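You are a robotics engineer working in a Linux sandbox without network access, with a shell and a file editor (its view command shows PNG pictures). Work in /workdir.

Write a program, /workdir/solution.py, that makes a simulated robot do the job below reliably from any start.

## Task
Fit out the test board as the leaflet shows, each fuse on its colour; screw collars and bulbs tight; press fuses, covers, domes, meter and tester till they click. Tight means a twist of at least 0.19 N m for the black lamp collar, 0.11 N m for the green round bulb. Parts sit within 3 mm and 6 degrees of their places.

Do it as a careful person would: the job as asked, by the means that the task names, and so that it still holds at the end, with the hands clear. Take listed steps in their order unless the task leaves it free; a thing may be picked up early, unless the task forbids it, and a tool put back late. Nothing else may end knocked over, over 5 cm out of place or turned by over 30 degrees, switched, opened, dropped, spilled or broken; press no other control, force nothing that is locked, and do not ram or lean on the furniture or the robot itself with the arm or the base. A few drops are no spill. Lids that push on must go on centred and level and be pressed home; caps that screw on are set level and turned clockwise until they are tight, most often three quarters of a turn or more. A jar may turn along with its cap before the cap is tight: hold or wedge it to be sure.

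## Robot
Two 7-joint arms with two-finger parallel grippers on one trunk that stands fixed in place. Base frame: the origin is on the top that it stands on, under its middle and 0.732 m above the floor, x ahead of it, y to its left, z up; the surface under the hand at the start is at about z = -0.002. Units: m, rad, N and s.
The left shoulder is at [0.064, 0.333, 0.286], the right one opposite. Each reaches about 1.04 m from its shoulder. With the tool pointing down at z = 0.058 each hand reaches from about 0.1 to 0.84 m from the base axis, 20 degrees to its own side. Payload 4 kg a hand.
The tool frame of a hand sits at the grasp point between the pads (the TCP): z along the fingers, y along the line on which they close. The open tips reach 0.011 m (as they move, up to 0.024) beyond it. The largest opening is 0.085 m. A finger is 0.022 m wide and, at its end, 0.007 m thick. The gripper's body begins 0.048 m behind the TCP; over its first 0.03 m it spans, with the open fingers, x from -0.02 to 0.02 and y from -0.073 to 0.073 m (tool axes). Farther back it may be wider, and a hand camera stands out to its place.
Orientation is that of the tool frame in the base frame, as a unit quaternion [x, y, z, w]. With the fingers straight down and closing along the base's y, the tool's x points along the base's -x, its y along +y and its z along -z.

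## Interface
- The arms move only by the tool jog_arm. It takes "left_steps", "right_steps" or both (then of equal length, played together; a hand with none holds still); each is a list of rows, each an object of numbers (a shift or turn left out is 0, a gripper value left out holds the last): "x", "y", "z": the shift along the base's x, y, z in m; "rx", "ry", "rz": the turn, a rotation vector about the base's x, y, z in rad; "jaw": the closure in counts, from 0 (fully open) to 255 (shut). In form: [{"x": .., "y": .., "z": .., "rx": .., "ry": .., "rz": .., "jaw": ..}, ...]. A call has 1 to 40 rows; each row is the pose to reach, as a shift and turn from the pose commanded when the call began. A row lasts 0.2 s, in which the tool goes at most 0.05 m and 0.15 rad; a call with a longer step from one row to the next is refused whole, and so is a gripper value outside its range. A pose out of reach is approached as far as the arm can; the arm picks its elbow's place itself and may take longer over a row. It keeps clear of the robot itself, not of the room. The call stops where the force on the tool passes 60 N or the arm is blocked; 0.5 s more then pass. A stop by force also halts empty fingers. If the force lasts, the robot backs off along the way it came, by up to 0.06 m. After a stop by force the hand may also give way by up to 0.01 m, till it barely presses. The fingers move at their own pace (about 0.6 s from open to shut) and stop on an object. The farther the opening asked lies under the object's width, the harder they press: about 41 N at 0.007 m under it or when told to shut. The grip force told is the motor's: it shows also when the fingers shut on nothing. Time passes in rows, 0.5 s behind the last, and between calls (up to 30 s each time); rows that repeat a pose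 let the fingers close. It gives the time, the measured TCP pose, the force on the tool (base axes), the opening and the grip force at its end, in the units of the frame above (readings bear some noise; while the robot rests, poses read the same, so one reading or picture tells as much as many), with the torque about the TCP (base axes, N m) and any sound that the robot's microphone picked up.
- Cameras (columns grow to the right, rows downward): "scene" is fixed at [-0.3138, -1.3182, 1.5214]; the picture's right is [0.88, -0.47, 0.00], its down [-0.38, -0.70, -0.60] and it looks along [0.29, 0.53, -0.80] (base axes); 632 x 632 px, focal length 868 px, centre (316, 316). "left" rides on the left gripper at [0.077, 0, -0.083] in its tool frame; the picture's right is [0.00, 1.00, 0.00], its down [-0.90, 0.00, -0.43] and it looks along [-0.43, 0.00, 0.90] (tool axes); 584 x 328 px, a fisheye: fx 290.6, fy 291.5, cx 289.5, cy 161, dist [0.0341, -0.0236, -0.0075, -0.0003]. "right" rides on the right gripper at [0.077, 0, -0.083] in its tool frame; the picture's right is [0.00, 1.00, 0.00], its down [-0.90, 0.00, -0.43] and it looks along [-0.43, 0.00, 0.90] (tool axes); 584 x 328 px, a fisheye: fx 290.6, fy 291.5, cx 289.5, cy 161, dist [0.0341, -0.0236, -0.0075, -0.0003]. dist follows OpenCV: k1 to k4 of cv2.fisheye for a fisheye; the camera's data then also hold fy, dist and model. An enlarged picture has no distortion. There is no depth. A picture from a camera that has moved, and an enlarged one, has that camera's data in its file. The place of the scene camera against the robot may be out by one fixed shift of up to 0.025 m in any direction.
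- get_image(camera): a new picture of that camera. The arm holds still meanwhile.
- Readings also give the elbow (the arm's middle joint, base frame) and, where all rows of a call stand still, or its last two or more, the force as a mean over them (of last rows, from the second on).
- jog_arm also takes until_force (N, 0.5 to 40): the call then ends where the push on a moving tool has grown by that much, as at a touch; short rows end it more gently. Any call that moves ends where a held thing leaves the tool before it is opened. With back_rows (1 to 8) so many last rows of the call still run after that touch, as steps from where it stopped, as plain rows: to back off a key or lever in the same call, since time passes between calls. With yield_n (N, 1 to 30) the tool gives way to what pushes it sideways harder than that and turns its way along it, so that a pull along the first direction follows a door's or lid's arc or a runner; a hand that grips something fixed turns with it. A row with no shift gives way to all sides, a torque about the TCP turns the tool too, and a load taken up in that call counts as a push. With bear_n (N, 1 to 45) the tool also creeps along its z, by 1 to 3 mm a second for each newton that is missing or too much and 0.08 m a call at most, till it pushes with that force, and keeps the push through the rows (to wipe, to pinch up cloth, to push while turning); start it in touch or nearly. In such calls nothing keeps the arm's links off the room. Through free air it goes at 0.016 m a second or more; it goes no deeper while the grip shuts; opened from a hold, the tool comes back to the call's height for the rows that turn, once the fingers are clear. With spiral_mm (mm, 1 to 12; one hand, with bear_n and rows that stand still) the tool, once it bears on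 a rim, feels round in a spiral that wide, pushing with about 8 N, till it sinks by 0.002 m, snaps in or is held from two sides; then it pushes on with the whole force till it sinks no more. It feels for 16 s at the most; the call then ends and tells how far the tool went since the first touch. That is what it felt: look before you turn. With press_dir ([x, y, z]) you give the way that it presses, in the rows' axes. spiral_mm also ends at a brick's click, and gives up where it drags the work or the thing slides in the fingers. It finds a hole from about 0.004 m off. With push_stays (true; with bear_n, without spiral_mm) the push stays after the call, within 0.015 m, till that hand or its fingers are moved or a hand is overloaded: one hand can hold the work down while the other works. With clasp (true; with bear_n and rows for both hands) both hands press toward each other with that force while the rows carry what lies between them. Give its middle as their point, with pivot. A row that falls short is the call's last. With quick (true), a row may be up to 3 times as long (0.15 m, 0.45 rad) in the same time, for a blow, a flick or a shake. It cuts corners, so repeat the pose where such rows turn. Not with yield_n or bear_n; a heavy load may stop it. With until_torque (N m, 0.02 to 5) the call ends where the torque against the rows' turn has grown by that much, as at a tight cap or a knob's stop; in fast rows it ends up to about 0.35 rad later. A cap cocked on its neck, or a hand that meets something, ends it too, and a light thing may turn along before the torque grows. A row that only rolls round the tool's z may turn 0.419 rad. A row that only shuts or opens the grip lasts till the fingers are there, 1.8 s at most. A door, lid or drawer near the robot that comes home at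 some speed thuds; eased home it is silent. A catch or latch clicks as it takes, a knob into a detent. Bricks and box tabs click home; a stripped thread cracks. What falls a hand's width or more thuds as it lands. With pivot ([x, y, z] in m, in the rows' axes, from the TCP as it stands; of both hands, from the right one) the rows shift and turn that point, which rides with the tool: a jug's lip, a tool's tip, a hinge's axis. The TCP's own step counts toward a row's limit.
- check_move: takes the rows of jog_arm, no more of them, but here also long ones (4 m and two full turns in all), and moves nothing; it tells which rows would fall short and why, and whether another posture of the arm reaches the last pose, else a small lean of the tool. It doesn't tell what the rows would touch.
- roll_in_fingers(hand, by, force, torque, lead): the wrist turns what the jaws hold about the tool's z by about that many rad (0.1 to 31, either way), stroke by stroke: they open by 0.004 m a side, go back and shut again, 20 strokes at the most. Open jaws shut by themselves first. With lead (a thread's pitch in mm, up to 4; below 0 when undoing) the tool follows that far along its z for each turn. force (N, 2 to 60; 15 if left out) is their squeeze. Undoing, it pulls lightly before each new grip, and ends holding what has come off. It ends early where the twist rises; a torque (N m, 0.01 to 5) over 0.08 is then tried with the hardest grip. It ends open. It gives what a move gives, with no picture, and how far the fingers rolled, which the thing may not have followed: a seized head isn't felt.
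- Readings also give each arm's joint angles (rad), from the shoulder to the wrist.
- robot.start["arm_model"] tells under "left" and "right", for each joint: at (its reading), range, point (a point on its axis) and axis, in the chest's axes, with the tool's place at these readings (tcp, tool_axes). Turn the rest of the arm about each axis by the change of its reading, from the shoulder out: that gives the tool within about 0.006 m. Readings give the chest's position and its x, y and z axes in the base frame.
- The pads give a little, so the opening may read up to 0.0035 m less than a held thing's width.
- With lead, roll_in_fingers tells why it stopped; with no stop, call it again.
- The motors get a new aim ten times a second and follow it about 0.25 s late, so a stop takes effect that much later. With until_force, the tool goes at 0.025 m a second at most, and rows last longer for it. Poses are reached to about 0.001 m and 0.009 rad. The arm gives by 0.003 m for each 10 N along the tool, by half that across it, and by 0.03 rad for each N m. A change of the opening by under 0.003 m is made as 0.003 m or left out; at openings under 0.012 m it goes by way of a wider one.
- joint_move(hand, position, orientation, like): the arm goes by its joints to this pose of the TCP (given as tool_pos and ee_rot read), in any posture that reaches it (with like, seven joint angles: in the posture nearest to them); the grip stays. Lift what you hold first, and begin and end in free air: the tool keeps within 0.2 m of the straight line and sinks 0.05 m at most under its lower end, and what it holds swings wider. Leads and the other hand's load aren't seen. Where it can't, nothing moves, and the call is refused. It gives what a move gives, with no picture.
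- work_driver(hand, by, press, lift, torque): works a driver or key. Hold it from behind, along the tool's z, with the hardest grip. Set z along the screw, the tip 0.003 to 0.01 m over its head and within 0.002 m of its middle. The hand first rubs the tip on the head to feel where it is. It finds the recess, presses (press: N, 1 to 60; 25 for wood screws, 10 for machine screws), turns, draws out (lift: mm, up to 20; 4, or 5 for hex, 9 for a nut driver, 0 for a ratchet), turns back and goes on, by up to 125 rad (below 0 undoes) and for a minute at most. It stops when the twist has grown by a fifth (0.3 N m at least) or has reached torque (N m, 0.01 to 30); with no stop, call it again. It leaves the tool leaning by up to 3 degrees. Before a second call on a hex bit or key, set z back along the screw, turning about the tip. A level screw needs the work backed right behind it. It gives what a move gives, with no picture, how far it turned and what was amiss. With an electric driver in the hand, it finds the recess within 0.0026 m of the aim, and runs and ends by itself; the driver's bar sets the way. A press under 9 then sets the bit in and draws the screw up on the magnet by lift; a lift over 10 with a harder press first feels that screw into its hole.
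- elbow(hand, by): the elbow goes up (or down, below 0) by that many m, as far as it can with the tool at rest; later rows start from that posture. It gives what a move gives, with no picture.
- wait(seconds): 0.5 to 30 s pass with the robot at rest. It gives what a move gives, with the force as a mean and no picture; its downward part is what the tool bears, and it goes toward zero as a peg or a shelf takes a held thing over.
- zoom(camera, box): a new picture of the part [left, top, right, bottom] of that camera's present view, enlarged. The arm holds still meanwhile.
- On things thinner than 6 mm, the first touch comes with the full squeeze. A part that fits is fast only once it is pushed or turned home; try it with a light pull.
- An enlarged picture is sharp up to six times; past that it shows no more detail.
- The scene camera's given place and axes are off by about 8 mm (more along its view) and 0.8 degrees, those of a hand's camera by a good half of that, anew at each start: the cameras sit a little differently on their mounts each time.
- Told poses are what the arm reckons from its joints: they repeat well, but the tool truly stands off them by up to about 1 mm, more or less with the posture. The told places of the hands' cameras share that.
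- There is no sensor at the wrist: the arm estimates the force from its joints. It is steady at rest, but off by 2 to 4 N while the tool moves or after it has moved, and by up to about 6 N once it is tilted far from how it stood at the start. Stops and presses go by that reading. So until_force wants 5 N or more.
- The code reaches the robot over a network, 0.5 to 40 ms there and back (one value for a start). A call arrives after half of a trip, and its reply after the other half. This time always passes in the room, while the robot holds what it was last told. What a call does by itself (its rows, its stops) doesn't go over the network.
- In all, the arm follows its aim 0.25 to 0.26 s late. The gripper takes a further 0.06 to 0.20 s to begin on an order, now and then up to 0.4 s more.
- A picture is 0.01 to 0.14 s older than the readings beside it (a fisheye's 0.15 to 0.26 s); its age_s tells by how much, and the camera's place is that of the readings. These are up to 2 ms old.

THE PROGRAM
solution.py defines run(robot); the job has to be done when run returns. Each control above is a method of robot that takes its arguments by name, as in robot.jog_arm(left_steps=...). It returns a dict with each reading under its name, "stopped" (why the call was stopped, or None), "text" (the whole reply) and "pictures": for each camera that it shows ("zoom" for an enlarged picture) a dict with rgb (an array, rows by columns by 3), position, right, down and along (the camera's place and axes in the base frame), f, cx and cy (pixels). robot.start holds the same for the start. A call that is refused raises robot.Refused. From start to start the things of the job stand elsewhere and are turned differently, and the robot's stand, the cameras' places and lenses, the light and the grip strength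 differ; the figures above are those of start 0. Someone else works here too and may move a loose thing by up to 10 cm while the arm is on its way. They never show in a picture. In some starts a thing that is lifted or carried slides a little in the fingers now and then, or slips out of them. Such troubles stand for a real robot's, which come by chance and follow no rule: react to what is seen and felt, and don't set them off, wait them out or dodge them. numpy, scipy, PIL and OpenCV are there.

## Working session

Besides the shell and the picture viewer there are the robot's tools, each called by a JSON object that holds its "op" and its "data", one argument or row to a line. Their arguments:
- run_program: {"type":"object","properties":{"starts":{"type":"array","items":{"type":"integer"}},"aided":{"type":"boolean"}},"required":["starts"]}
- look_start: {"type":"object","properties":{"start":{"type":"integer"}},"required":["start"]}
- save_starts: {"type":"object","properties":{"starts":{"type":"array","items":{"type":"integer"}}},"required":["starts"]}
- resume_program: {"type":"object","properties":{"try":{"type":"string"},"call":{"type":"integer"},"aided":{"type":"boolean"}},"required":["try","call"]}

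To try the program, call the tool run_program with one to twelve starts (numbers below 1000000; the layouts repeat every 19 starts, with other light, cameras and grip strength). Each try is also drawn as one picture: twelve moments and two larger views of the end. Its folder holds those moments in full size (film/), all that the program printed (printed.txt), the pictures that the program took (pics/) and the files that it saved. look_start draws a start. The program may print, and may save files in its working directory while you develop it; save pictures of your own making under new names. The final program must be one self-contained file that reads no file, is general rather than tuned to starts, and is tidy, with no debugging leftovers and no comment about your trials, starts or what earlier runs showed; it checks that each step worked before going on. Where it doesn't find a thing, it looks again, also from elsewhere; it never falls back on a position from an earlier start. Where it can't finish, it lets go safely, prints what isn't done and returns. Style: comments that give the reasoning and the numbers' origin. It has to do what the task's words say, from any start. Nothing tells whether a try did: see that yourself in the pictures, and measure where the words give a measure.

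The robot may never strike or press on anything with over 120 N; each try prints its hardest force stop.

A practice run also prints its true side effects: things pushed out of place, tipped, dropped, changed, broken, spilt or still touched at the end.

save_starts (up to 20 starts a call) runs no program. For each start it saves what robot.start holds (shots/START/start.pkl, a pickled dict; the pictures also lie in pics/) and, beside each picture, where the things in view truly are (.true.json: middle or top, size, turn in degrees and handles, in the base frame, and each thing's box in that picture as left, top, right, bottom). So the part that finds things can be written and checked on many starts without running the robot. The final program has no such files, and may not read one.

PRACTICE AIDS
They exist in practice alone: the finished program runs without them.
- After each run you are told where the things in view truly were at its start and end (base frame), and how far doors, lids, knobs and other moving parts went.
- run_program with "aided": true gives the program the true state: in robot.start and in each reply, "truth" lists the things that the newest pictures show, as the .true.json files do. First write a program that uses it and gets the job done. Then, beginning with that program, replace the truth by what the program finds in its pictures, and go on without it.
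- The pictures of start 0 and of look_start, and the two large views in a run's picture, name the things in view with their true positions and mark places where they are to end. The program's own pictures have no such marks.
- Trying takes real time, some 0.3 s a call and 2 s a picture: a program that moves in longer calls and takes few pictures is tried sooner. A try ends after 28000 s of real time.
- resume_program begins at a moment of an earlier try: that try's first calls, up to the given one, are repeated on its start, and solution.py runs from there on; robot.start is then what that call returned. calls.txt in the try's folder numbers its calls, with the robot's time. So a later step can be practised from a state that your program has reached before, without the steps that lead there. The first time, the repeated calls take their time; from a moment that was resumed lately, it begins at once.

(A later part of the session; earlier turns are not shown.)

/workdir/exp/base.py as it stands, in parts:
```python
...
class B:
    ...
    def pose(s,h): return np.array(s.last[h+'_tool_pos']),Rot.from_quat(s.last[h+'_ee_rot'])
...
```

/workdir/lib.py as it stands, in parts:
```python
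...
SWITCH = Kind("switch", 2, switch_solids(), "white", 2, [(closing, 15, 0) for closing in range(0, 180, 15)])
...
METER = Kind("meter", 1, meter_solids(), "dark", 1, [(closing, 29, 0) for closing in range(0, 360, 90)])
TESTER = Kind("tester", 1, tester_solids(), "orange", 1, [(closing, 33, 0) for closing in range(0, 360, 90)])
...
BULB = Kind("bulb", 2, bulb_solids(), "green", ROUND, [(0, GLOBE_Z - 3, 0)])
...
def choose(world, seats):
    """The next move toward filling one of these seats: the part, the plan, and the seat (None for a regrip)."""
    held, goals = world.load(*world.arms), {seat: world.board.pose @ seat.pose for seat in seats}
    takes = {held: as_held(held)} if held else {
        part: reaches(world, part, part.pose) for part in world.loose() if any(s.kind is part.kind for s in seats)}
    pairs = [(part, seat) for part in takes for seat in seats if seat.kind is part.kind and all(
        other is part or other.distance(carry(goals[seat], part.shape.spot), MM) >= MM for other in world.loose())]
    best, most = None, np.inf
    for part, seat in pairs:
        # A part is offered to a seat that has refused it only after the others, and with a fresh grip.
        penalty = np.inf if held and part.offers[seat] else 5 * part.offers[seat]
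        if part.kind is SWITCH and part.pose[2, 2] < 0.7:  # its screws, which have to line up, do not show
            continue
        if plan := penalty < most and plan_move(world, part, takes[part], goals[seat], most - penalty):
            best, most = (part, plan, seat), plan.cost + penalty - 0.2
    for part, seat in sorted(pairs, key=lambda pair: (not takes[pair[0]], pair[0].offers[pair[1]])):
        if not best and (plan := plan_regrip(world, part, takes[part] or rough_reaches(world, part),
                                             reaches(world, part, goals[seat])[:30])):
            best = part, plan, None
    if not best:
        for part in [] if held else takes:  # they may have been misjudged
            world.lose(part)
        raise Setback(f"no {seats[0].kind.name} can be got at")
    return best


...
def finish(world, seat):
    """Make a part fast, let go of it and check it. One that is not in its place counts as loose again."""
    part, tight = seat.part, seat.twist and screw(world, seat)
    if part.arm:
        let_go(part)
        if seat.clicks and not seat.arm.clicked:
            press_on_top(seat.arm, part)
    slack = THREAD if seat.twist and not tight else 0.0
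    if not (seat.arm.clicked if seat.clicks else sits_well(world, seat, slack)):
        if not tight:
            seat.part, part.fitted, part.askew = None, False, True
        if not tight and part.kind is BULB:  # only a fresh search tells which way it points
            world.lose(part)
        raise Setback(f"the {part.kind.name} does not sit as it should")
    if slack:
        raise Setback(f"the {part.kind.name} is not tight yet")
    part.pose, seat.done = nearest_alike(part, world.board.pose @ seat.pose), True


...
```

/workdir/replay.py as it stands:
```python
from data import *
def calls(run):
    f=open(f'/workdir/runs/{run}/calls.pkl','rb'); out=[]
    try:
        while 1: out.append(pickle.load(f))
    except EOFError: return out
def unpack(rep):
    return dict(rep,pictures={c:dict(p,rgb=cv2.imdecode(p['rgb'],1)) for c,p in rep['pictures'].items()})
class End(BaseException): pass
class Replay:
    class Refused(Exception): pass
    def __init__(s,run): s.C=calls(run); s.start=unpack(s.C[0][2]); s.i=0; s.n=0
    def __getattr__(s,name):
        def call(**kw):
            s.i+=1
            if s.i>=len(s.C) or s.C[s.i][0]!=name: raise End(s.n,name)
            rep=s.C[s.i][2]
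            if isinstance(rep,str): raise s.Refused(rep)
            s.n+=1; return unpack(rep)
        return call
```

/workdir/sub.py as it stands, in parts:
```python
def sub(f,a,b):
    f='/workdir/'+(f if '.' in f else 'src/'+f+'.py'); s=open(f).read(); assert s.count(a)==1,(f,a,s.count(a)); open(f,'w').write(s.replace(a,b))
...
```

```bash
cd /workdir && cat src/45_kinds.py src/40_arm.py; cat build.py exp/spy.py
```

```text
# ----------------------------------------------------------------------------
# The kinds of part, how each can be held, and where it belongs
# ----------------------------------------------------------------------------

ROUND = 24  # a round part is tried at every 15 degrees
PINCH_DEPTH = 8.0  # mm from the finger tips to the middle of the pinch
LEANS = np.array(sorted([*range(-63, 64, 9), *range(76, 181, 13), *range(-76, -180, -13)], key=abs)) * DEG
Hold = namedtuple("Hold", "pose width opening cost")  # the tool's pose in the part's frame


def laid(shape, pose):
    """The pose, shifted so that the shape touches the plane z = 0 with its middle over the origin."""
    return shift(*-Body(shape, pose).middle[:2], -carry(pose, shape.outline)[:, 2].min()) @ pose


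def rests(shape, turns):
    """The ways a shape can lie by itself on a level top, the most upright first."""
    poses = {}
    for side in (np.eye(4), turn(z=np.pi / 2))[:1 if turns == ROUND else 2]:
        hull = ConvexHull(carry(side, shape.outline)[:, ::2].round(6))
        weight = carry(side, shape.spot.mean(0))[::2]
        for (a, b), (x, z, _) in zip(hull.points[hull.simplices], hull.equations):
            steady = min((weight - a) @ unit(b - a), (weight - b) @ unit(a - b)) > 4.5 * MM
            if steady and (turns == 1 or x > -1e-6):
                pose = turn(y=np.arctan2(x, -z)) @ side
                poses[tuple(pose[2].round(2))] = laid(shape, pose)
    return sorted(poses.values(), key=lambda pose: -pose[2, 2])


def pinch_at(shape, closing, height, lean):
    """The middle of a pinch, in the tool's axes. A leaning finger dips its corner, 6 mm off its middle line."""
    height += 6 * abs(np.sin(lean)) - (PINCH_DEPTH - 5) * (1 - np.cos(lean))
    if abs(lean) > np.pi / 2:  # for a part on its head, the tips have to stop short of its top
        height = min(height, shape.high[2] / MM - PINCH_DEPTH - 6.5)
    return shift(z=height * MM) @ pointing(closing * DEG, lean)


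def pad_stops(shape, pinch, margin=0):
    """How far from the middle each of the 22 mm wide pads meets a shape, leaving out this margin of them (mm)."""
    x, y, z = carry(inverse(pinch), shape.spot).T
    y = y[(np.abs(x) < (11 - margin) * MM) & (z < (PINCH_DEPTH - margin) * MM)]
    return y.max(initial=0), -y.min(initial=0)


def hold_on(shape, pinch, width, cost):
    """The hold for a pinch. The fingers come with 5 mm to spare on each side."""
    opening = min(2 * max(pad_stops(shape, pinch)) + 10 * MM, FULLY_OPEN)
    return Hold(pinch @ shift(z=PINCH_DEPTH * MM - tip_reach(width)), width, opening, cost)


class Kind:
    """A sort of part.

    turns: in how many turns about its z it is the same. Each grip gives the closing line's turn from the
    part's y (degrees), the pinch's height (mm) and a cost for the less sure ones.
    """

    def __init__(self, name, count, solids, colour, turns, grips):
        self.name, self.count, self.colour, self.turns = name, count, colour, turns
        self.shape = Shape(solids, 1.2)
        self.spins = np.array([turn(z=2 * np.pi * k / turns) for k in range(turns)])
        self.rests = rests(self.shape, turns)
        pinches = [(pinch_at(self.shape, *grip, lean), cost) for lean in LEANS for *grip, cost in grips]
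        self.pinches = [(pinch, sum(pad_stops(self.shape, pinch)), cost) for pinch, cost in pinches]
        self.holds = [hold_on(self.shape, *pinch) for pinch in self.pinches]

    def rough_holds(self, pose, skew):
        """Pinches from above at random, up to 20 mm off the middle and so many rad askew. The part turns in them."""
        downward = [(pinch, width) for pinch, width, _ in self.pinches if (pose @ pinch)[2, 2] < 0 or self.turns > 1]
        for k in CHANCE.integers(len(downward), size=4000 // self.turns):
            (pinch, width), (aside, back) = downward[k], CHANCE.uniform(-1, 1, 2) * min(4 * skew, 1)
            pinch = nudged(pinch, [20 * MM * aside, 0, 20 * MM * back, *skew * unit(CHANCE.normal(size=3))])
            if min(pad_stops(self.shape, pinch, margin=5)) > width / 2 - 1 * MM:
                yield hold_on(self.shape, pinch, width, aside ** 2 + back ** 2 + 5 * skew)

    def alike(self, pose):
        """All poses in which the part would look and fit the same."""
        return pose @ self.spins


# Each pinch is as low as the bench and the part's place on the board leave room for the tips.
FUSES = {colour: Kind(f"{colour} fuse", 1, fuse_solids(colour), colour, 2, [(0, 11, 0), (90, 11, 2)])
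         for colour in ("blue", "yellow", "red")}
COVER = Kind("fuse cover", 3, cover_solids(), "white", 2, [(0, 18, 0), (0, 28, 0.5), (90, 20, 1)])
SWITCH = Kind("switch", 2, switch_solids(), "white", 2, [(closing, 15, 0) for closing in range(0, 180, 15)])
DOME = Kind("switch dome", 2, dome_solids(), "brown", ROUND, [(0, 10.5, 0)])
METER = Kind("meter", 1, meter_solids(), "dark", 1, [(closing, 29, 0) for closing in range(0, 360, 90)])
TESTER = Kind("tester", 1, tester_solids(), "orange", 1, [(closing, 33, 0) for closing in range(0, 360, 90)])
HOLDER = Kind("lamp holder", 2, holder_solids(), "white", ROUND, [(0, 18, 0)])
COLLAR = Kind("lamp collar", 2, collar_solids(), "dark", ROUND, [(0, 25, 0)])
BULB = Kind("bulb", 2, bulb_solids(), "green", ROUND, [(0, GLOBE_Z - 3, 0)])
KINDS = (*FUSES.values(), COVER, SWITCH, DOME, METER, TESTER, HOLDER, COLLAR, BULB)


class Seat:
    """A part's place on the board (mm), and what makes it fast there.

    entry: from how high above its place it begins to go in. A part that gets lower than inside before it
    bears has passed all rims, and has only clips or a thread ahead.
    """

    def __init__(self, kind, x, y, z, entry, inside, clicks=False, twist=0.0):
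        self.kind, self.pose = kind, shift(x * MM, y * MM, z * MM)
        self.entry, self.inside, self.clicks, self.twist = entry * MM, inside * MM, clicks, twist
        self.part, self.arm, self.done = None, None, False  # what was put on it, and by which arm


def leaflet_steps(colours):
    """Steps 2 to 10 of the leaflet. To the task's twists comes twice the 0.17 N m by which a reading may be off."""
    return [[Seat(FUSES[colour], -ROW, y, 26.2, 16, 10, clicks=True) for colour, y in zip(colours, FUSE_Y)],
            [Seat(COVER, -ROW, y, PLINTH_TOP, 24, 8, clicks=True) for y in FUSE_Y],
            [Seat(SWITCH, -ROW, y, PLINTH_TOP, 5, 3) for y in RING_Y],
            [Seat(DOME, -ROW, y, PLINTH_TOP, 39, 8, clicks=True) for y in RING_Y],
            [Seat(METER, ROW, METER_Y, BOARD_TOP + 1, 19, 8, clicks=True)],
            [Seat(TESTER, ROW, SOCKET_Y, SOCKET_TOP - 19, 19, 13.5, clicks=True)],
            [Seat(HOLDER, ROW, y, PLINTH_TOP, 5, 3) for y in RING_Y],
            [Seat(COLLAR, ROW, y, PLINTH_TOP, 30, 8, twist=0.19 + 0.35) for y in RING_Y],
            [Seat(BULB, ROW, y, PLINTH_TOP + 4, 26, 11, twist=0.11 + 0.35) for y in RING_Y]]


# ----------------------------------------------------------------------------
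# One arm with its fingers and camera
# ----------------------------------------------------------------------------

class Setback(Exception):
    """A step did not go as planned; the message says how."""


def expect_free(reply):
    if reply["stopped"]:
        raise Setback(f"a move was cut short: {reply['stopped']}")


TOUCH = 8.0  # N; clear of the 2 to 6 N by which the force reading is off
MOST_BEAR = 45  # N; the most that bear_n takes
GIVE = 0.3 * MM  # how far the arm gives for each newton along the tool


class Arm:
    def __init__(self, robot, hand):
        self.robot, self.hand = robot, hand
        self.lens = robot.start["pictures"][hand]
        self.mount_error = np.eye(4)  # the camera's true pose in its told frame
        # Parked, it stands high and out to its own side, where the other arm never goes.
        side = np.sign(SHOULDER[hand][1])
        self.park_pose = frame(SHOULDER[hand] + (0, 0.37 * side, 0.12)) @ pointing(-side * np.pi / 2)
        self.park_joints = posture(hand, self.park_pose)[0]
        self.clicked = False  # whether a catch was heard to take, and not to let go again
        self.note(robot.start)

    def note(self, reply):
        def reading(name):
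            return np.array(reply[f"{self.hand}_{name}"], float)

        self.pose = self.aim = frame(reading("tool_pos"), Rotation.from_quat(reading("ee_rot")).as_matrix())
        self.joints, self.opening = reading("joint angles"), float(reading("grip_width"))
        for sound in re.findall("snap|click|pop", reply.get("heard") or ""):
            self.clicked = sound != "pop"
        return reply

    def note_aim(self, aim):
        """Rows count from the commanded pose, off which the tool stands by a random half millimetre."""
        if np.all(np.abs(step_between(aim, self.pose)) < [2.5 * MM] * 3 + [0.02] * 3):
            self.aim = aim

    @property
    def parked(self):
        return np.abs(self.joints - self.park_joints).max() < 0.5 and apart(self.pose, self.park_pose) < 0.02

    def bodies(self):
        return [Body(hand_shape(round(self.opening / MM)), self.pose), *links(self.hand, self.joints)]

    def jog(self, poses, opening=None, **options):
        rows, start = [], self.aim
        for pose in poses:
            spin = Rotation.from_matrix(pose[:3, :3] @ start[:3, :3].T).as_rotvec()
            step = np.r_[pose[:3, 3] - start[:3, 3], spin].round(5)
            rows.append(dict(zip(("x", "y", "z", "rx", "ry", "rz"), step.tolist())))
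            if opening is not None:
                rows[-1]["jaw"] = round(255 * float(np.clip(1 - opening / FULLY_OPEN, 0, 1)))
        reply = self.note(self.robot.jog_arm(**{f"{self.hand}_steps": rows}, **options))
        aim, way = poses[-1], step_between(start, poses[-1])
        if reply["stopped"]:  # then the commanded pose lies on the way, as far along as the tool got
            aim = nudged(start, way * (step_between(start, self.pose)[:3] @ way[:3]) / (way[:3] @ way[:3] + 1e-9))
        if "bear_n" in options:  # then it lies under the tool by what the arm gives
            aim = raised(aim, self.pose[2, 3] - aim[2, 3] - GIVE * options["bear_n"])
        self.note_aim(aim)
        return reply

    def rows_to(self, goal, speed):
        """Poses along a straight way. The last is repeated, as the arm lags and a picture is older still."""
        step = step_between(self.aim, goal)
        rows = int(max(np.linalg.norm(step[:3]) / (0.2 * speed), np.linalg.norm(step[3:]) / 0.12)) + 1
        return [nudged(self.aim, step * part) for part in (*np.linspace(0, 1, min(rows, 38) + 1)[1:], 1, 1)]

    def line(self, goal):
        expect_free(self.jog(self.rows_to(goal, 0.12)))

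    def creep(self, goal):
        """Go slowly toward a pose. Tells whether a touch stopped the hand."""
        return bool(self.jog(self.rows_to(goal, 0.025), until_force=TOUCH)["stopped"])

    def bear_down(self, force):
        self.jog([self.aim] * 10, bear_n=min(force, MOST_BEAR), press_dir=(0, 0, -1))
        if force > MOST_BEAR and not self.clicked:  # the arm's spring gives the rest
            self.jog(self.rows_to(raised(self.aim, (MOST_BEAR - force) * GIVE), 0.004))

    def fingers(self, opening):
        self.jog([self.aim] * 2, opening)

    def roll(self, torque):
        """Screw down what stands between the fingers, by a turn more than a collar's two turns of 2 mm each.

        Tells whether it took this torque.
        """
        reply = self.robot.roll_in_fingers(hand=self.hand, by=20, force=20, torque=torque, lead=2)
        return "torque" in (self.note(reply)["stopped"] or "")

    def swing(self, joints, pose=None, halvings=3):
        """Go by the joints to a posture. joint_move declines some long swings with a load, which are cut up."""
        pose = arm_frames(self.hand, joints)[2] if pose is None else pose
        try:
            expect_free(self.note(self.robot.joint_move(
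                hand=self.hand, position=pose[:3, 3].tolist(), like=joints.tolist(),
                orientation=Rotation.from_matrix(pose[:3, :3]).as_quat().tolist())))
            self.note_aim(pose)
        except self.robot.Refused:
            if halvings:
                self.swing((self.joints + joints) / 2, None, halvings - 1)
                self.swing(joints, pose, halvings - 1)
            else:
                self.line(pose)

    def picture(self, target, radius):
        """An enlarged picture of what lies within about this radius of a point."""
        x, y, depth = carry(inverse(self.pose @ CAMERA @ self.mount_error), target)
        slopes = np.array([(x - radius, y), (x + radius, y)]) / max(depth, 0.05)
        size = np.linalg.norm(slopes, axis=1, keepdims=True)
        ends = self.lens["f"] * np.arctan(size) * slopes / size + (self.lens["cx"], self.lens["cy"])  # a fisheye
        rows, columns = self.lens["rgb"].shape[:2]
        # The picture is the square round the box, so a flat box sets its middle and width. A box that has to
        # be moved into the frame grows by as much.
        row = np.clip(ends[:, 1].mean(), 6, rows - 6)
        left, right = ends[:, 0] + np.array([-1, 1]) * abs(row - ends[:, 1].mean())
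        left = np.clip(left, 0, columns - 40)
        box = [left, row - 5, np.clip(right, left + 40, columns), row + 5]
        return self.robot.zoom(camera=self.hand, box=[int(side) for side in box])["pictures"]["zoom"]
"""build.py [final | extra files]: src/*.py -> lib.py (and solution.py). `final` strips the trace()/checkpoint() statements."""
import ast,glob,sys
src=''.join(open(f).read() for f in sorted(glob.glob('/workdir/src/*.py')))
open('/workdir/lib.py','w').write(src+"\ntrace=print\ndef checkpoint(*a): pass\n")
if sys.argv[1:]==['final']:
    lines=src.split('\n'); drop=set()
    for n in ast.walk(ast.parse(src)):
        if isinstance(n,ast.Expr) and isinstance(n.value,ast.Call) and getattr(n.value.func,'id','') in('trace','checkpoint'): drop|=set(range(n.lineno-1,n.end_lineno))
    open('/workdir/solution.py','w').write('\n'.join(l for i,l in enumerate(lines) if i not in drop).rstrip('\n')+'\n')
elif len(sys.argv)>1:
    open('/workdir/solution.py','w').write(src.rstrip('\n')+'\n'+''.join(open(f).read() for f in sys.argv[1:]))


import pickle as _pickle, time as _time, traceback as _tb
_LOG=open('log.txt','w',buffering=1)
np.set_printoptions(precision=2,suppress=True,linewidth=200)
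def log(*a): print(*a,file=_LOG)
trace=log
def snapshot(world,steps):
    sh=[BOARD,RACK,LEAFLET,WALL,OTHER_WORK]
    return dict(bench=world.bench,mount=[a.mount_error for a in world.arms],lens=[{k:a.lens[k] for k in('f','cx','cy')} for a in world.arms],fix=[(sh.index(b.shape),b.pose) for b in world.fixtures[1:]],
      parts=[(KINDS.index(p.kind),p.pose,p.askew,p.fitted) for p in world.parts],done=[[s.done for s in st] for st in steps])
def restore(robot,d):
    world=World(robot); steps=world.steps; sh=[BOARD,RACK,LEAFLET,WALL,OTHER_WORK]
    world.fixtures[1:]=[Body(sh[i],p) for i,p in d['fix']]; world.board=world.fixtures[1]; world.bench=d['bench']
    for a,m,l in zip(world.arms,d['mount'],d['lens']): a.mount_error=m; a.lens=dict(a.lens,**l)
    for k,p,a,f in d['parts']: world.parts.append(Part(KINDS[k],p,a)); world.parts[-1].fitted=f
    for st,D in zip(steps,d['done']):
        for s,x in zip(st,D):
            s.done=x; s.arm=world.arms[1]; s.part=next((p for p in world.parts if p.fitted and p.kind is s.kind and apart(p.pose,world.board.pose@s.pose)<.035),None)
    return world,steps
_SNAP={}
_STEPS=[]
class Overtime(BaseException): pass
_T0=_time.time()
def checkpoint(world):
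    steps=world.steps
    n=world.arms[0].robot.n; _SNAP[n]=snapshot(world,steps); _pickle.dump(_SNAP,open('snap.pkl','wb')); log('CHECKPOINT',n,'cpu %.0f real %.0f'%(_time.process_time(),_time.time()-_T0))
class Spy:
    def __init__(s,r):
        s.r,s.start,s.Refused=r,r.start,r.Refused; s.f=open('calls.pkl','wb'); s.n=0; s.truth={}
        if 'left' not in s.start['pictures']: s.start=dict(s.start,pictures={h:dict(rgb=np.zeros((328,584,3),np.uint8),f=290.6,cx=289.5,cy=161) for h in HANDS})
        s.keep('start',{},s.start)
    def keep(s,name,kw,rep):
        if isinstance(rep,dict):
            for t in rep.get('truth',[]) or []: s.truth[(t['name'],tuple(np.round(t['centre'][:2],2)))]=t
            rep=dict(rep); rep['pictures']={c:dict(p,rgb=cv2.imencode('.jpg',p['rgb'],[cv2.IMWRITE_JPEG_QUALITY,97,cv2.IMWRITE_JPEG_SAMPLING_FACTOR,cv2.IMWRITE_JPEG_SAMPLING_FACTOR_444])[1]) for c,p in (rep.get('pictures') or {}).items()}
        _pickle.dump((name,kw,rep),s.f); s.f.flush()
    def __getattr__(s,name):
        def call(**kw):
            if _time.time()-_T0>3600 or s.n>900: raise Overtime
            try: rep=getattr(s.r,name)(**kw)
            except s.Refused as e:
                log('  #',name,'REFUSED',str(e)[:300]); s.keep(name,kw,str(e)); raise
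            s.n+=1; s.keep(name,kw,rep)
            h=kw.get('hand') or kw.get('camera') or ('left' if 'left_steps' in kw else 'right')
            o={k:v for k,v in kw.items() if k not in('left_steps','right_steps','hand','camera','position','orientation','like','box')}
            if name=='zoom': log('  #%d zoom'%s.n,h[0]); return rep
            if name=='jog_arm': r=kw[h+'_steps']; o['rows']=len(r); o['dz']=round(r[-1]['z']*1e3,1)
            extra=[l for l in rep['text'].split('\n') if l.strip() and not l.startswith(('left_','right_','chest','t:','truth','left joints','right joints','stops so far'))]; extra=[l.split('; the commanded')[0].replace('the force on the tool changed by as much as was asked','touch') for l in extra]; o.pop('press_dir',0)
            if h+'_tool_pos' in rep: log('  #%d %.1f'%(s.n,rep['t']),name,h[0],o,np.array(rep[h+'_tool_pos'])*1e3,'F',rep[h+'_ft_force'],'Tz',rep[h+'_ft_torque'][2],'w %.1f'%(rep[h+'_grip_width']*1e3),rep[h+'_grip_force'],' | '.join(extra)[:500])
            else: log('  #%d'%s.n,name,h[0],' | '.join(extra)[:500])
            return rep
        return call
_run=run
def run(robot):
    t=_time.process_time()
    try: _run(Spy(robot))
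    except (Exception,Overtime): log(_tb.format_exc()); print('CRASH')
    log('cpu %.0f real %.0f'%(_time.process_time()-t,_time.time()-_T0))
```

```bash
cd /workdir && cat sub.py && python3 - <<'E'
from sub import *
sub('85_job','''if part.kind is SWITCH and part.pose[2, 2] < 0.7:  # its screws, which have to line up, do not show''','''if part.kind in (SWITCH, METER) and part.pose[2, 2] < 0.7:  # only its top shows which way round it goes''')
sub('85_job','''if not tight and part.kind is BULB:  # only''','''if not tight and part.kind in (METER, TESTER, BULB):  # only''')
E
ls runs 2>/dev/null | tail -30; ls; cat brief.py; cat pics.py
```

```text
def sub(f,a,b):
    f='/workdir/'+(f if '.' in f else 'src/'+f+'.py'); s=open(f).read(); assert s.count(a)==1,(f,a,s.count(a)); open(f,'w').write(s.replace(a,b))
def between(f,a,b,new):
    f='/workdir/'+(f if '.' in f else 'src/'+f+'.py'); s=open(f).read(); i=s.index(a); j=s.index(b,i+1) if b else len(s); open(f,'w').write(s[:i]+new+s[j:])
021_start139
021_start142
021_start143
021_start146
021_start147
021_start148
021_start149
021_start150
021_start151
022_start139
023_start139
024_start139
025_start143
026_start152
026_start153
026_start155
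026_start156
026_start157
026_start159
026_start160
026_start163
026_start164
026_start167
026_start169
026_start170
027_start157
028_start157
029_start157
030_start157
031_start157
brief.py
build.py
data.py
dev.py
exp
fake.py
lay.py
lib.py
mont.py
off.py
pics
pics.py
replay.py
runs
seg.py
shots
solution.py
src
start0
sub.py
view
"""brief.py RUN...: one line per move from log.txt"""
import sys,re,glob
for d in sorted(sum((glob.glob('/workdir/runs/'+a) for a in sys.argv[1:]),[])):
    out=[];cur=d.split('/')[-1]+':';n=0
    for l in open(d+'/log.txt'):
        t=l.split(); 
        if not t: continue
        if t[0][0]=='#' and t[0]!='#':
            n=t[0]
            if 'heard' in l: cur+=' <%s@%s>'%(re.search(r'heard: ?([^|\n]*)',l)[1].strip(),(re.search(r"bear_n': (\d+)",l) or [0,'-'])[1])
            if 'roll_in' in l: cur+=' roll%s%s'%(re.search(r'rolled: ?([-\d.]+)',l)[1],'T' if 'torque asked' in l else '')
        elif t[0]=='#': cur+=' REF'
        elif t[0]=='==': out.append(cur); cur='%s %s'%(n,re.sub(r' +',' ',l[3:].strip()).replace(' lean','').replace('cost ','').replace('left','L').replace('right','R'))
        elif t[0] in('settle','inspect') or t[0]=='board' and l[0]==' ': cur+=' %s%d'%(t[0][0],float(t[1])*100)
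        elif t[0]=='in': cur+=' h%d'%(float(t[2])*100)
        elif t[0]=='lowered': cur+=' z'+l.strip().rstrip(']').split()[-1]
        elif t[0]=='hunt': cur+=' H'
        elif t[0]=='FOUND': cur+=' +%s'%(l.split('[')[0].split()[-1][:3])+last+('*' if 'True' in l else '')
        elif t[0]=='identify': last=l.split('[')[0].split()[-1][2:]; cur+='.' if float('0.'+last)<.6 else ''
        elif t[0] in('GONE','SETBACK','Traceback','cpu','NOTE'): cur+=(lambda s:'!' if cur.rstrip('!').endswith(s) else s)(' !'+l.strip().replace('SETBACK ','').replace('the ','')[:70])
    import os
    def dull(l): return not re.search(r'[!.]{2}|!|H|REF|z\S+ h|@4| [shbi][0-6]\d? |roll',l)
    print('\n'.join(l if os.environ.get('ALL') else re.sub(r' [shbi]([7-9]\d|100)','',l) for l in out+[cur] if os.environ.get('ALL') or not dull(l)).replace('fuse cover','cover').replace('switch dome','dome').replace('lamp ','').replace('. ',' '))
"""pics.py RUN ncols 'call numbers' [scale] -> view/a.png"""
from replay import *
C=[c for c in calls(sys.argv[1]) if not isinstance(c[2],str)]; ims=[]
for i in [i for i in eval(sys.argv[3]) if C[i][0]=='zoom']:
    im=unpack(C[i][2])['pictures']['zoom']['rgb'].copy(); cv2.putText(im,str(i),(3,18),0,.7,(255,0,255),2); ims.append(im)
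show(ims,int(sys.argv[2]),k=float(sys.argv[4]) if len(sys.argv)>4 else 1)
```

```bash
cd /workdir && for r in 026_start160 026_start164; do grep -n -B3 -A1 "does not sit in the fingers" runs/$r/log.txt | cut -c1-200; done; python3 brief.py '026_start16[04]' | tail -30
```

```text
727-  #449 872.5 joint_move r {} [ 384.9 -356.8  155.7] F [5.8, 1.6, 0.0] Tz 0.4 w 43.9 40.9 
728-  #450 zoom r
729-  in hand 0.66 [  0.43  -0.39  -1.36   3.21 -32.96  -4.25]
730:SETBACK the bulb does not sit in the fingers as it should
731-CHECKPOINT 450 cpu 79 real 1198
--
738-  #454 878.8 jog_arm r {'rows': 4, 'dz': -40.2} [ 374.  -443.9  115.5] F [4.5, 2.7, -1.1] Tz -0.23 w 43.9 40.6 
739-  #455 zoom r
740-  in hand 0.73 [  0.41   0.54  -1.49   5.28 -11.77  -7.95]
741:SETBACK the bulb does not sit in the fingers as it should
742-CHECKPOINT 455 cpu 80 real 1209
673-  #432 865.0 joint_move r {} [ 381.9 -219.3  156.7] F [1.1, -0.2, -0.8] Tz 0.34 w 43.9 42.8 
674-  #433 zoom r
675-  in hand 0.6 [  0.98   0.1   -2.72   1.28 -40.92   0.17]
676:SETBACK the bulb does not sit in the fingers as it should
677-CHECKPOINT 433 cpu 71 real 1154
--
680-  #435 867.9 joint_move r {} [ 380.7 -304.1  157. ] F [0.9, -1.2, -1.3] Tz 0.25 w 43.9 43.1 
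681-  #436 zoom r
682-  in hand 0.61 [  0.93  -0.09  -2.65   0.76 -33.23   1.19]
683:SETBACK the bulb does not sit in the fingers as it should
684-CHECKPOINT 436 cpu 72 real 1159
#66 red fuse L 0 0.35 0.24 to [-52 150.]........ z6.62 <snap@22>
#142 cover L 0 0.09 0.22 to [-52 150.] z-0.59 !this cover belongs on another fuse
#298 tester R 45 0.36 3.47 to [52 50.] b62 b59 z19.7 b59 z19.24 b57 z18.91 b57 z19.55 !tester does not go in
#325 tester R 44 0 1.9 to None.........
#354 holder R 0 0.07 0.05 to [ 52 -52.] h68 z1.99
#373 holder R 0 0.16 0.13 to [ 52 -138.] h65 b60 h66 b62 z-0.88 b69
#392 collar R 0 0.05 0.16 to [ 52 -52.] z12.16 b69 z3.02 roll12.322T
#414 collar R 0 0.01 0.16 to [ 52 -138.] b65 b63 z3.56 roll12.322T
#433 bulb R 63 3.39 4.18 to [ 52 -52.] h66 !bulb does not sit in fingers as it should
#451 bulb R 63 0 4.18 to [ 52 -138.] !bulb does not sit in fingers as it should
#457 bulb R 63 0 0.76 to None......
#469 bulb R 36 2.19 1.92 to [ 52 -52.]........... b61 b57 z6 b65 b64 roll9.634T
#504 bulb R 102 1.32 1.41 to None.................... h68.........
#531 bulb R 63 0.82 3.31 to [ 52 -138.] z7.29 b67 b63 roll9.268T b69 !cpu 92 real 1499
026_start164: H +met83 +cov98 +dom74 +cov83 +cov98 +fus75 +swi74 +fus71 +fus72 +swi84 H +tes81 +col79 +dom8 +bul73. +bul68* +col84 +hol87 +hol86
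#114 cover R 0 0.04 0.19 to [-52 34.] z0.06 !this cover belongs on another fuse
#142 cover R 0 1.14 0.08 to [-52 34.] z-0.72 !this cover belongs on another fuse
#161 cover R 0 0 0.06 to [-52 150.] b66 b68 z0.61 <snap@22>
#170 cover L 0 1.77 0.04 to [-52 34.]..... z0.42 <snap@22>
#211 switch L 0 0.34 0.78 to [ -52 -138.] b65 z1.11 b67
#228 dome L 0 0.01 0.33 to [ -52 -138.] b65 b65 z1.58 <snap@32>
#294 tester L 9 1.56 0.55 to [52 50.] b69 z5.46 <snap@22>
#319 holder R 0 0.82 0.1 to [ 52 -52.] h66 h69 b64 z-0.6
#341 holder L 18 2.19 1.17 to [ 52 -138.] REF h56 b65 b64 z0.6 b65
#366 collar R 0 0.71 0.17 to [ 52 -52.] b69 b67 z3.09 roll12.584T
#391 collar R 9 0.49 0.62 to [ 52 -138.] b57 b51 z3.88 b55 b54 roll12.584T b63
#419 bulb R 63 2.44 4.16 to [ 52 -52.] h60 !bulb does not sit in fingers as it should
#434 bulb R 63 0 4.08 to [ 52 -138.] h61 !bulb does not sit in fingers as it should
#446 bulb R 36 2.2 1.93 to [ 52 -52.] b57 b56 z6.09 b62 b62 roll9.442T
#493 bulb R 63 0.78 3.3 to [ 52 -138.] REF z7.02 b59 b59 roll9.983T b69 !cpu 81 real 1438
```

```bash
cd /workdir && python3 pics.py 026_start160 3 "[448,450,455,460]" && cp view/a.png view/b.png && python3 pics.py 026_start164 3 "list(range(419,440))" 0.8
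```

```text
(no output)
```

View /workdir/view/b.png

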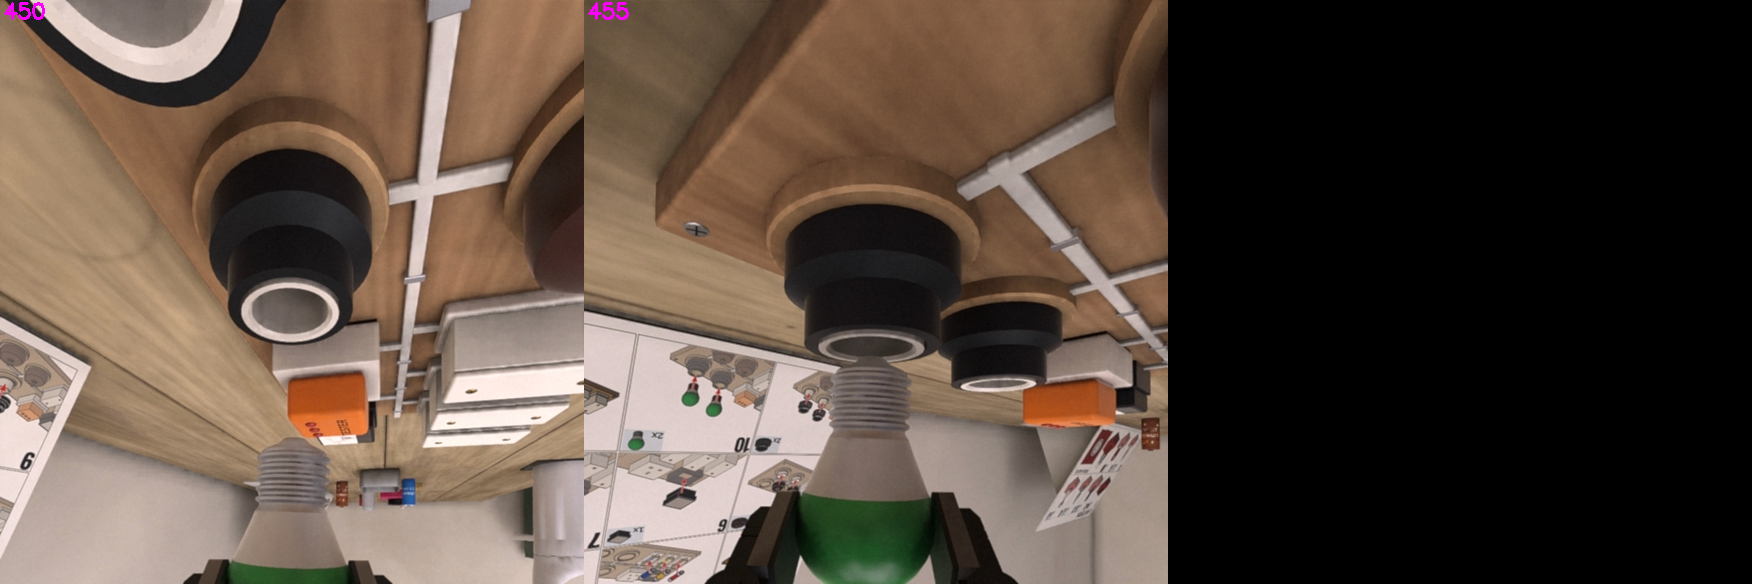

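View /workdir/view/a.png

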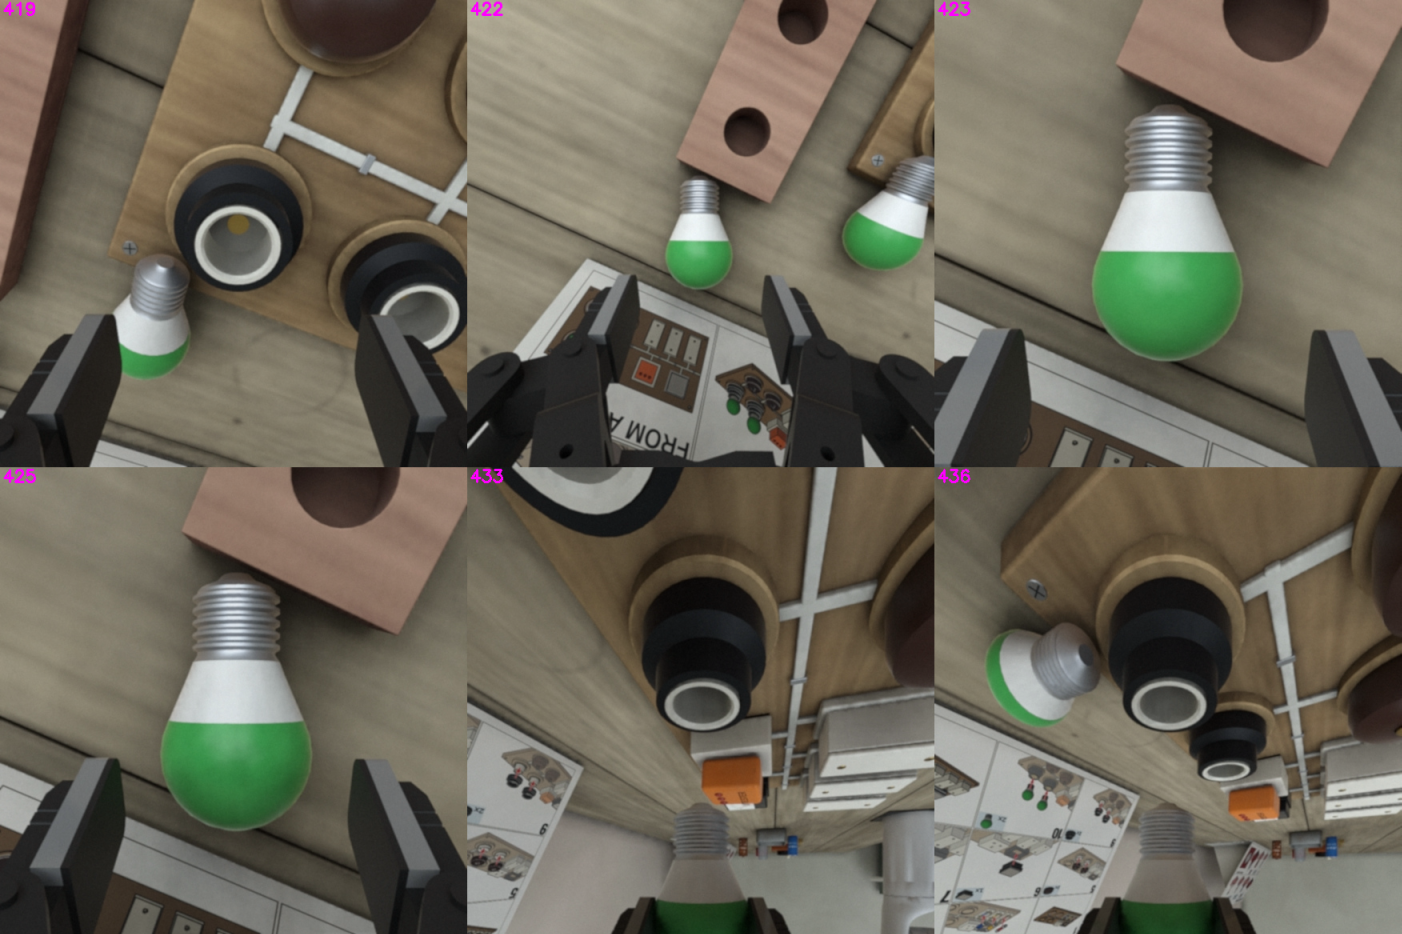

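```bash
cd /workdir && cat src/20_view.py; grep -n -A12 "def bulb_solids" src/15_things.py; grep -n GLOBE src/*.py; cat off.py
```

```text
# ----------------------------------------------------------------------------
# Pictures, and fitting a shape to them
# ----------------------------------------------------------------------------

def sample(image, pixels):
    """Image values at sub-pixel places (rows x columns x 2)."""
    return cv2.remap(image, pixels.astype(np.float32), None, cv2.INTER_LINEAR, borderMode=cv2.BORDER_REPLICATE)


class View:
    """An enlarged (pinhole) picture, its camera's pose, and the bodies that may block its sight."""

    def __init__(self, picture, mount_error=np.eye(4), blockers=()):
        self.rgb, self.blockers = picture["rgb"], list(blockers)
        axes = Rotation.from_matrix(np.c_[picture["right"], picture["down"], picture["along"]]).as_matrix()
        self.told = frame(picture["position"], axes)
        self.pose = self.told @ mount_error
        self.f = picture["f"]
        self.centre = np.array([picture["cx"], picture["cy"]]) - 0.5  # told from the pixel's corner
        # On a logarithmic scale an edge is as strong in shade as in light; 25 counts damp the grain.
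        self.log, self.blurs = np.log(self.rgb.astype(np.float32) + 25), {}

    def hues(self):
        """Per pixel: red over green, blue over green, and lightness, all on a logarithmic scale."""
        red, green, blue = np.moveaxis(np.log(cv2.blur(self.rgb, (3, 3)) + np.float32(8)), 2, 0)
        return np.dstack([red - green, blue - green, (red + green + blue) / 3])

    def tints(self):
        """Which pixels have each of the parts' colours. The limits lie between the colours' measured ranges."""
        warm, cold, light = np.moveaxis(self.hues, 2, 0)
        red, dark = warm + 0.4 * cold > 0.6, light < np.percentile(light, 75) - 0.6
        vivid = {"red": red, "orange": (warm > 0.28) & (warm - 0.4 * cold > 0.52) & (cold < -0.25) & ~red,
                 "yellow": (warm < 0.4) & (cold < -0.62), "green": (warm < -0.3) & (cold < 0), "blue": cold > 0.22}
        plain = ~np.any(list(vivid.values()), 0)
        wood = np.percentile(cold[~dark], 30)  # porcelain is less yellow than the wood round it
        return vivid | {"dark": plain & dark, "brown": plain & dark & (warm > 0.12),
                        "white": plain & ~dark & (cold > wood + 0.04)}

    def blurred(self, pixels):
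        step = round(4 * np.log(pixels))
        if step not in self.blurs:
            self.blurs[step] = cv2.GaussianBlur(self.log, (0, 0), np.exp(step / 4))
        return self.blurs[step]

    def without(self, *bodies):
        """The same view for looking at bodies that are among its blockers."""
        view = copy.copy(self)
        view.blockers = [b for b in self.blockers if b not in bodies]
        return view

    def toward(self, spot):
        """The same view with only the blockers that matter within 70 mm of a spot, which makes it quicker."""
        points = spot + lathe([(r, z) for r in (15, 35, 55, 70) for z in (-10, 15)], sides=16) * MM
        return self.without(*[body for body in self.blockers if not body.hides(points, self.pose[:3, 3]).any()])

    def project(self, points):
        local = (points - self.pose[:3, 3]) @ self.pose[:3, :3]
        return self.f * local[..., :2] / np.maximum(local[..., 2:], 5 * MM) + self.centre

    def on_plane(self, pixels, z):
        """Where the rays of these pixels meet the level plane at height z."""
        slopes = (np.asarray(pixels, float) - self.centre) / self.f
        rays = np.concatenate([slopes, np.ones_like(slopes[..., :1])], -1) @ self.pose[:3, :3].T
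        return self.pose[:3, 3] + rays * (z - self.pose[2, 3]) / np.minimum(rays[..., 2:], -0.01)

    def scale_at(self, point):
        """Pixels per metre at a point."""
        return self.f / max((point - self.pose[:3, 3]) @ self.pose[:3, 2], 0.03)

    def frames(self, points):
        pixels = self.project(points)
        return np.all((pixels > 3) & (pixels < len(self.rgb) - 4), -1)

    def sees(self, points, *more_blockers):
        seen = self.frames(points)
        for body in [*more_blockers, *self.blockers]:
            seen[seen] = ~body.hides(points[seen], self.pose[:3, 3])
        return seen

    def edge_samples(self, shape, pose, most=2000):
        """The shape's edge samples in sight: their indices, pixels and normals in the picture."""
        eye = carry(inverse(pose), self.pose[:3, 3])
        i = shape.edges_facing(eye)
        i = i[self.frames(carry(pose, shape.edge[i]))]
        # An edge seen nearly end on has no direction in the picture.
        i = i[np.abs(np.sum(shape.tangent[i] * unit(eye - shape.edge[i]), 1)) < 0.94]
        i = i[::1 + len(i) // most]
        i = i[self.sees(carry(pose, shape.edge[i]), Body(shape, pose))]
        pixels = self.project(carry(pose, shape.edge[i]))
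        along = unit(self.project(carry(pose, shape.edge[i] + 0.1 * MM * shape.tangent[i])) - pixels)
        return i, pixels, along[:, ::-1] * (1, -1)

    def colour_match(self, shape, pose, offsets=np.zeros((1, 2))):
        """The share of the shape's faces in sight that show their colour, with the shape moved by these pixels."""
        i = shape.spots_facing(carry(inverse(pose), self.pose[:3, 3]))
        i = i[np.isin(shape.colours[i], list(self.tints))]
        upward = shape.facing[i] @ pose[2, :3] > 0.1
        i = i[upward] if upward.any() else i  # steep faces mirror the bench
        i = i[::1 + len(i) // 150]
        i = i[self.sees(carry(pose, shape.spot[i]), Body(shape, pose))]
        pixels = self.project(carry(pose, shape.spot[i]))[:, None] + offsets
        columns, rows = np.clip(pixels.round().astype(int), 0, len(self.rgb) - 1).transpose(2, 0, 1)
        hits = np.zeros(len(offsets))
        for colour in set(shape.colours[i]):
            hits += self.tints[colour][rows, columns][shape.colours[i] == colour].sum(0)
        return hits / max(len(i), 1)

    def edge_peaks(self, pixels, normals, reach):
        """Along each normal, the four strongest changes of colour: offsets (px) and strengths (0 to 1)."""
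        stride = max(reach / 14, 0.7)
        offsets = np.arange(-16, 17) * stride
        smooth = self.blurred(max(0.6 * stride, 0.7))
        line = pixels[:, None] + offsets[:, None] * normals[:, None]
        aside = 2 * stride * (normals[:, ::-1] * (1, -1))[:, None]
        profile = sum(sample(smooth, line + k * aside) for k in (-1, 0, 1)) / 3
        change = np.linalg.norm(profile[:, 2:] - profile[:, :-2], axis=2)
        before, here, after = change[:, :-2], change[:, 1:-1], change[:, 2:]
        peak = np.where((here > before) & (here >= after), here, 0)
        place = offsets[2:-2] + stride * np.clip((after - before) / (4 * here - 2 * (before + after) + 1e-9), -1, 1)
        best = np.argsort(-peak, 1)[:, :4]
        peak, place = np.take_along_axis(peak, best, 1), np.take_along_axis(place, best, 1)
        return place, peak ** 4 / (peak ** 4 + 0.1 ** 4)  # wood grain stays under about 0.06


def fit(shape, views, pose, doubt, reach, anchor=np.eye(4), guess=None):
    """Move a shape till its edges lie on the pictures' edges.

    The pose may differ from guess (the starting pose if left out) by about doubt: three shifts and three
    turns in the frame anchor, which rides with the shape. reach (m) is how far off an edge may be at first.
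    Returns the pose and the share of the edges in sight that were found.
    """
    guess = (pose if guess is None else guess) @ anchor
    stiffness = np.diag(1 / np.square(doubt))
    support = 0.0
    for width in np.geomspace(reach, min(reach, 0.6 * MM), 4):
        slopes, places, strengths, grain = [], [], [], []
        pivot = pose @ anchor
        for view in views:
            i, pixels, normals = view.edge_samples(shape, pose)
            if len(i) < 8:
                continue
            local = carry(inverse(anchor), shape.edge[i])
            scale = view.scale_at(carry(pivot, local.mean(0)))
            moved = [view.project(carry(nudged(pivot, 1e-5 * axis), local)) - pixels for axis in np.eye(6)]
            slopes.append(np.sum(np.array(moved) * normals, 2).T / (1e-5 * scale))
            place, strength = view.edge_peaks(pixels, normals, 1.5 * width * scale)
            places.append(place / scale)
            strengths.append(strength)
            grain.append(np.full((len(i), 1), 1 / scale))
        if not slopes:
            return pose, 0.0
        slopes, places, strengths, grain = map(np.vstack, (slopes, places, strengths, grain))
        drift, step = step_between(guess, pivot), np.zeros(6)
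        for blur in np.geomspace(0.7 * width, 0.35 * width, 10):
            # Each sample is drawn to the peaks near it; one with no peak nearby counts for little.
            blur = np.hypot(blur, 0.6 * grain)
            pull = strengths * np.exp(-0.5 * ((places - (slopes @ step)[:, None]) / blur) ** 2)
            total = pull.sum(1) + 1e-9
            weight = total / (total + 0.3) / blur[:, 0] ** 2 / 10  # neighbouring samples err together
            step = np.linalg.solve((slopes.T * weight) @ slopes + stiffness,
                                   (slopes.T * weight) @ ((pull * places).sum(1) / total) - stiffness @ drift)
        pose = nudged(pivot, step) @ inverse(anchor)
        miss = np.abs(places - (slopes @ step)[:, None])
        support = float(np.mean(np.max(strengths * (miss < np.hypot(0.5 * MM, 1.2 * grain)), 1)))
    return pose, support


def search(shape, views, guess, doubt, reach, enough, anchor=np.eye(4), tries=30):
    """Fit from starts scattered by doubt round the guess, till one finds this share of the edges."""
    scatter = np.random.default_rng(0).normal(size=(tries, 6)) * doubt * np.linspace(0, 1.5, tries)[:, None] ** 0.5
    best = guess, 0.0
    for step in scatter:
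        found = fit(shape, views, nudged(guess @ anchor, step) @ inverse(anchor), doubt, reach, anchor, guess)
        if found[1] > best[1]:
            best = max(found, fit(shape, views, found[0], doubt, reach, anchor, guess), key=lambda f: f[1])
        if best[1] > enough:
            break
    return best
93:def bulb_solids():
94-    globe = [(GLOBE_R * np.cos(a), GLOBE_Z + GLOBE_R * np.sin(a)) for a in np.linspace(-25, 88, 14) * DEG]
95-    return [(lathe([(4, 0), (12.3, 6), (12.3, 25.5)]), "any"),
96-            (lathe([(13, 25.5), globe[0]]), "white"), (lathe(globe), "green")]
97-
98-
99-RACK_TOP, RACK_HOLES = 26.0, (0.0, 68.0)
100-
101-
102-def rack_solids():
103-    return [(block(span(0, 200), span(0, 66), (0, RACK_TOP)), "any"),
104-            (block(span(-68, 34), span(0, 32), (RACK_TOP, RACK_TOP)), "any")] + [
105-        (lathe([(14.2, RACK_TOP)], x), "any") for x in RACK_HOLES]
src/15_things.py:90:GLOBE_Z, GLOBE_R = 52.5, 22.5
src/15_things.py:94:    globe = [(GLOBE_R * np.cos(a), GLOBE_Z + GLOBE_R * np.sin(a)) for a in np.linspace(-25, 88, 14) * DEG]
src/45_kinds.py:93:BULB = Kind("bulb", 2, bulb_solids(), "green", ROUND, [(0, GLOBE_Z - 3, 0)])
"""offline world from a run's snapshot: w,steps=world_of(dir,n)"""
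from fake import *
import lib
from replay import unpack
_s=open('/workdir/exp/spy.py').read(); exec(_s[_s.index('def snapshot'):_s.index('_SNAP={}')])
def world_of(d,n=None):
    S=pickle.load(open((d if d[0]=='/' else '/workdir/runs/'+d)+'/snap.pkl','rb')); s=S[max(S) if n is None else min(S) if n==0 else n]
    return restore(Fake(s['fix'][0][1],[]),s)
class Run:
    """views of a recorded run, with the hand as blocker"""
    def __init__(s,d,upto=9999):
        s.d=d; s.C=[]; f=open(f'/workdir/runs/{d}/calls.pkl','rb')
        try:
            while len(s.C)<=upto:
                c=pickle.load(f)
                if not isinstance(c[2],str): s.C.append(c)
        except EOFError: pass
        s.w,s.steps=world_of(d,0)
    def arm(s,i,h):
        while h+'_tool_pos' not in s.C[i][2]: i-=1
        for a in s.w.arms: a.note(s.C[i][2])
        return s.w.arms[HANDS.index(h)]
    def view(s,i):
        a=s.arm(i,s.C[i][1]['camera'])
        return View(unpack(s.C[i][2])['pictures']['zoom'],a.mount_error,a.bodies()+s.w.other(a).bodies()+s.w.fixtures)
```

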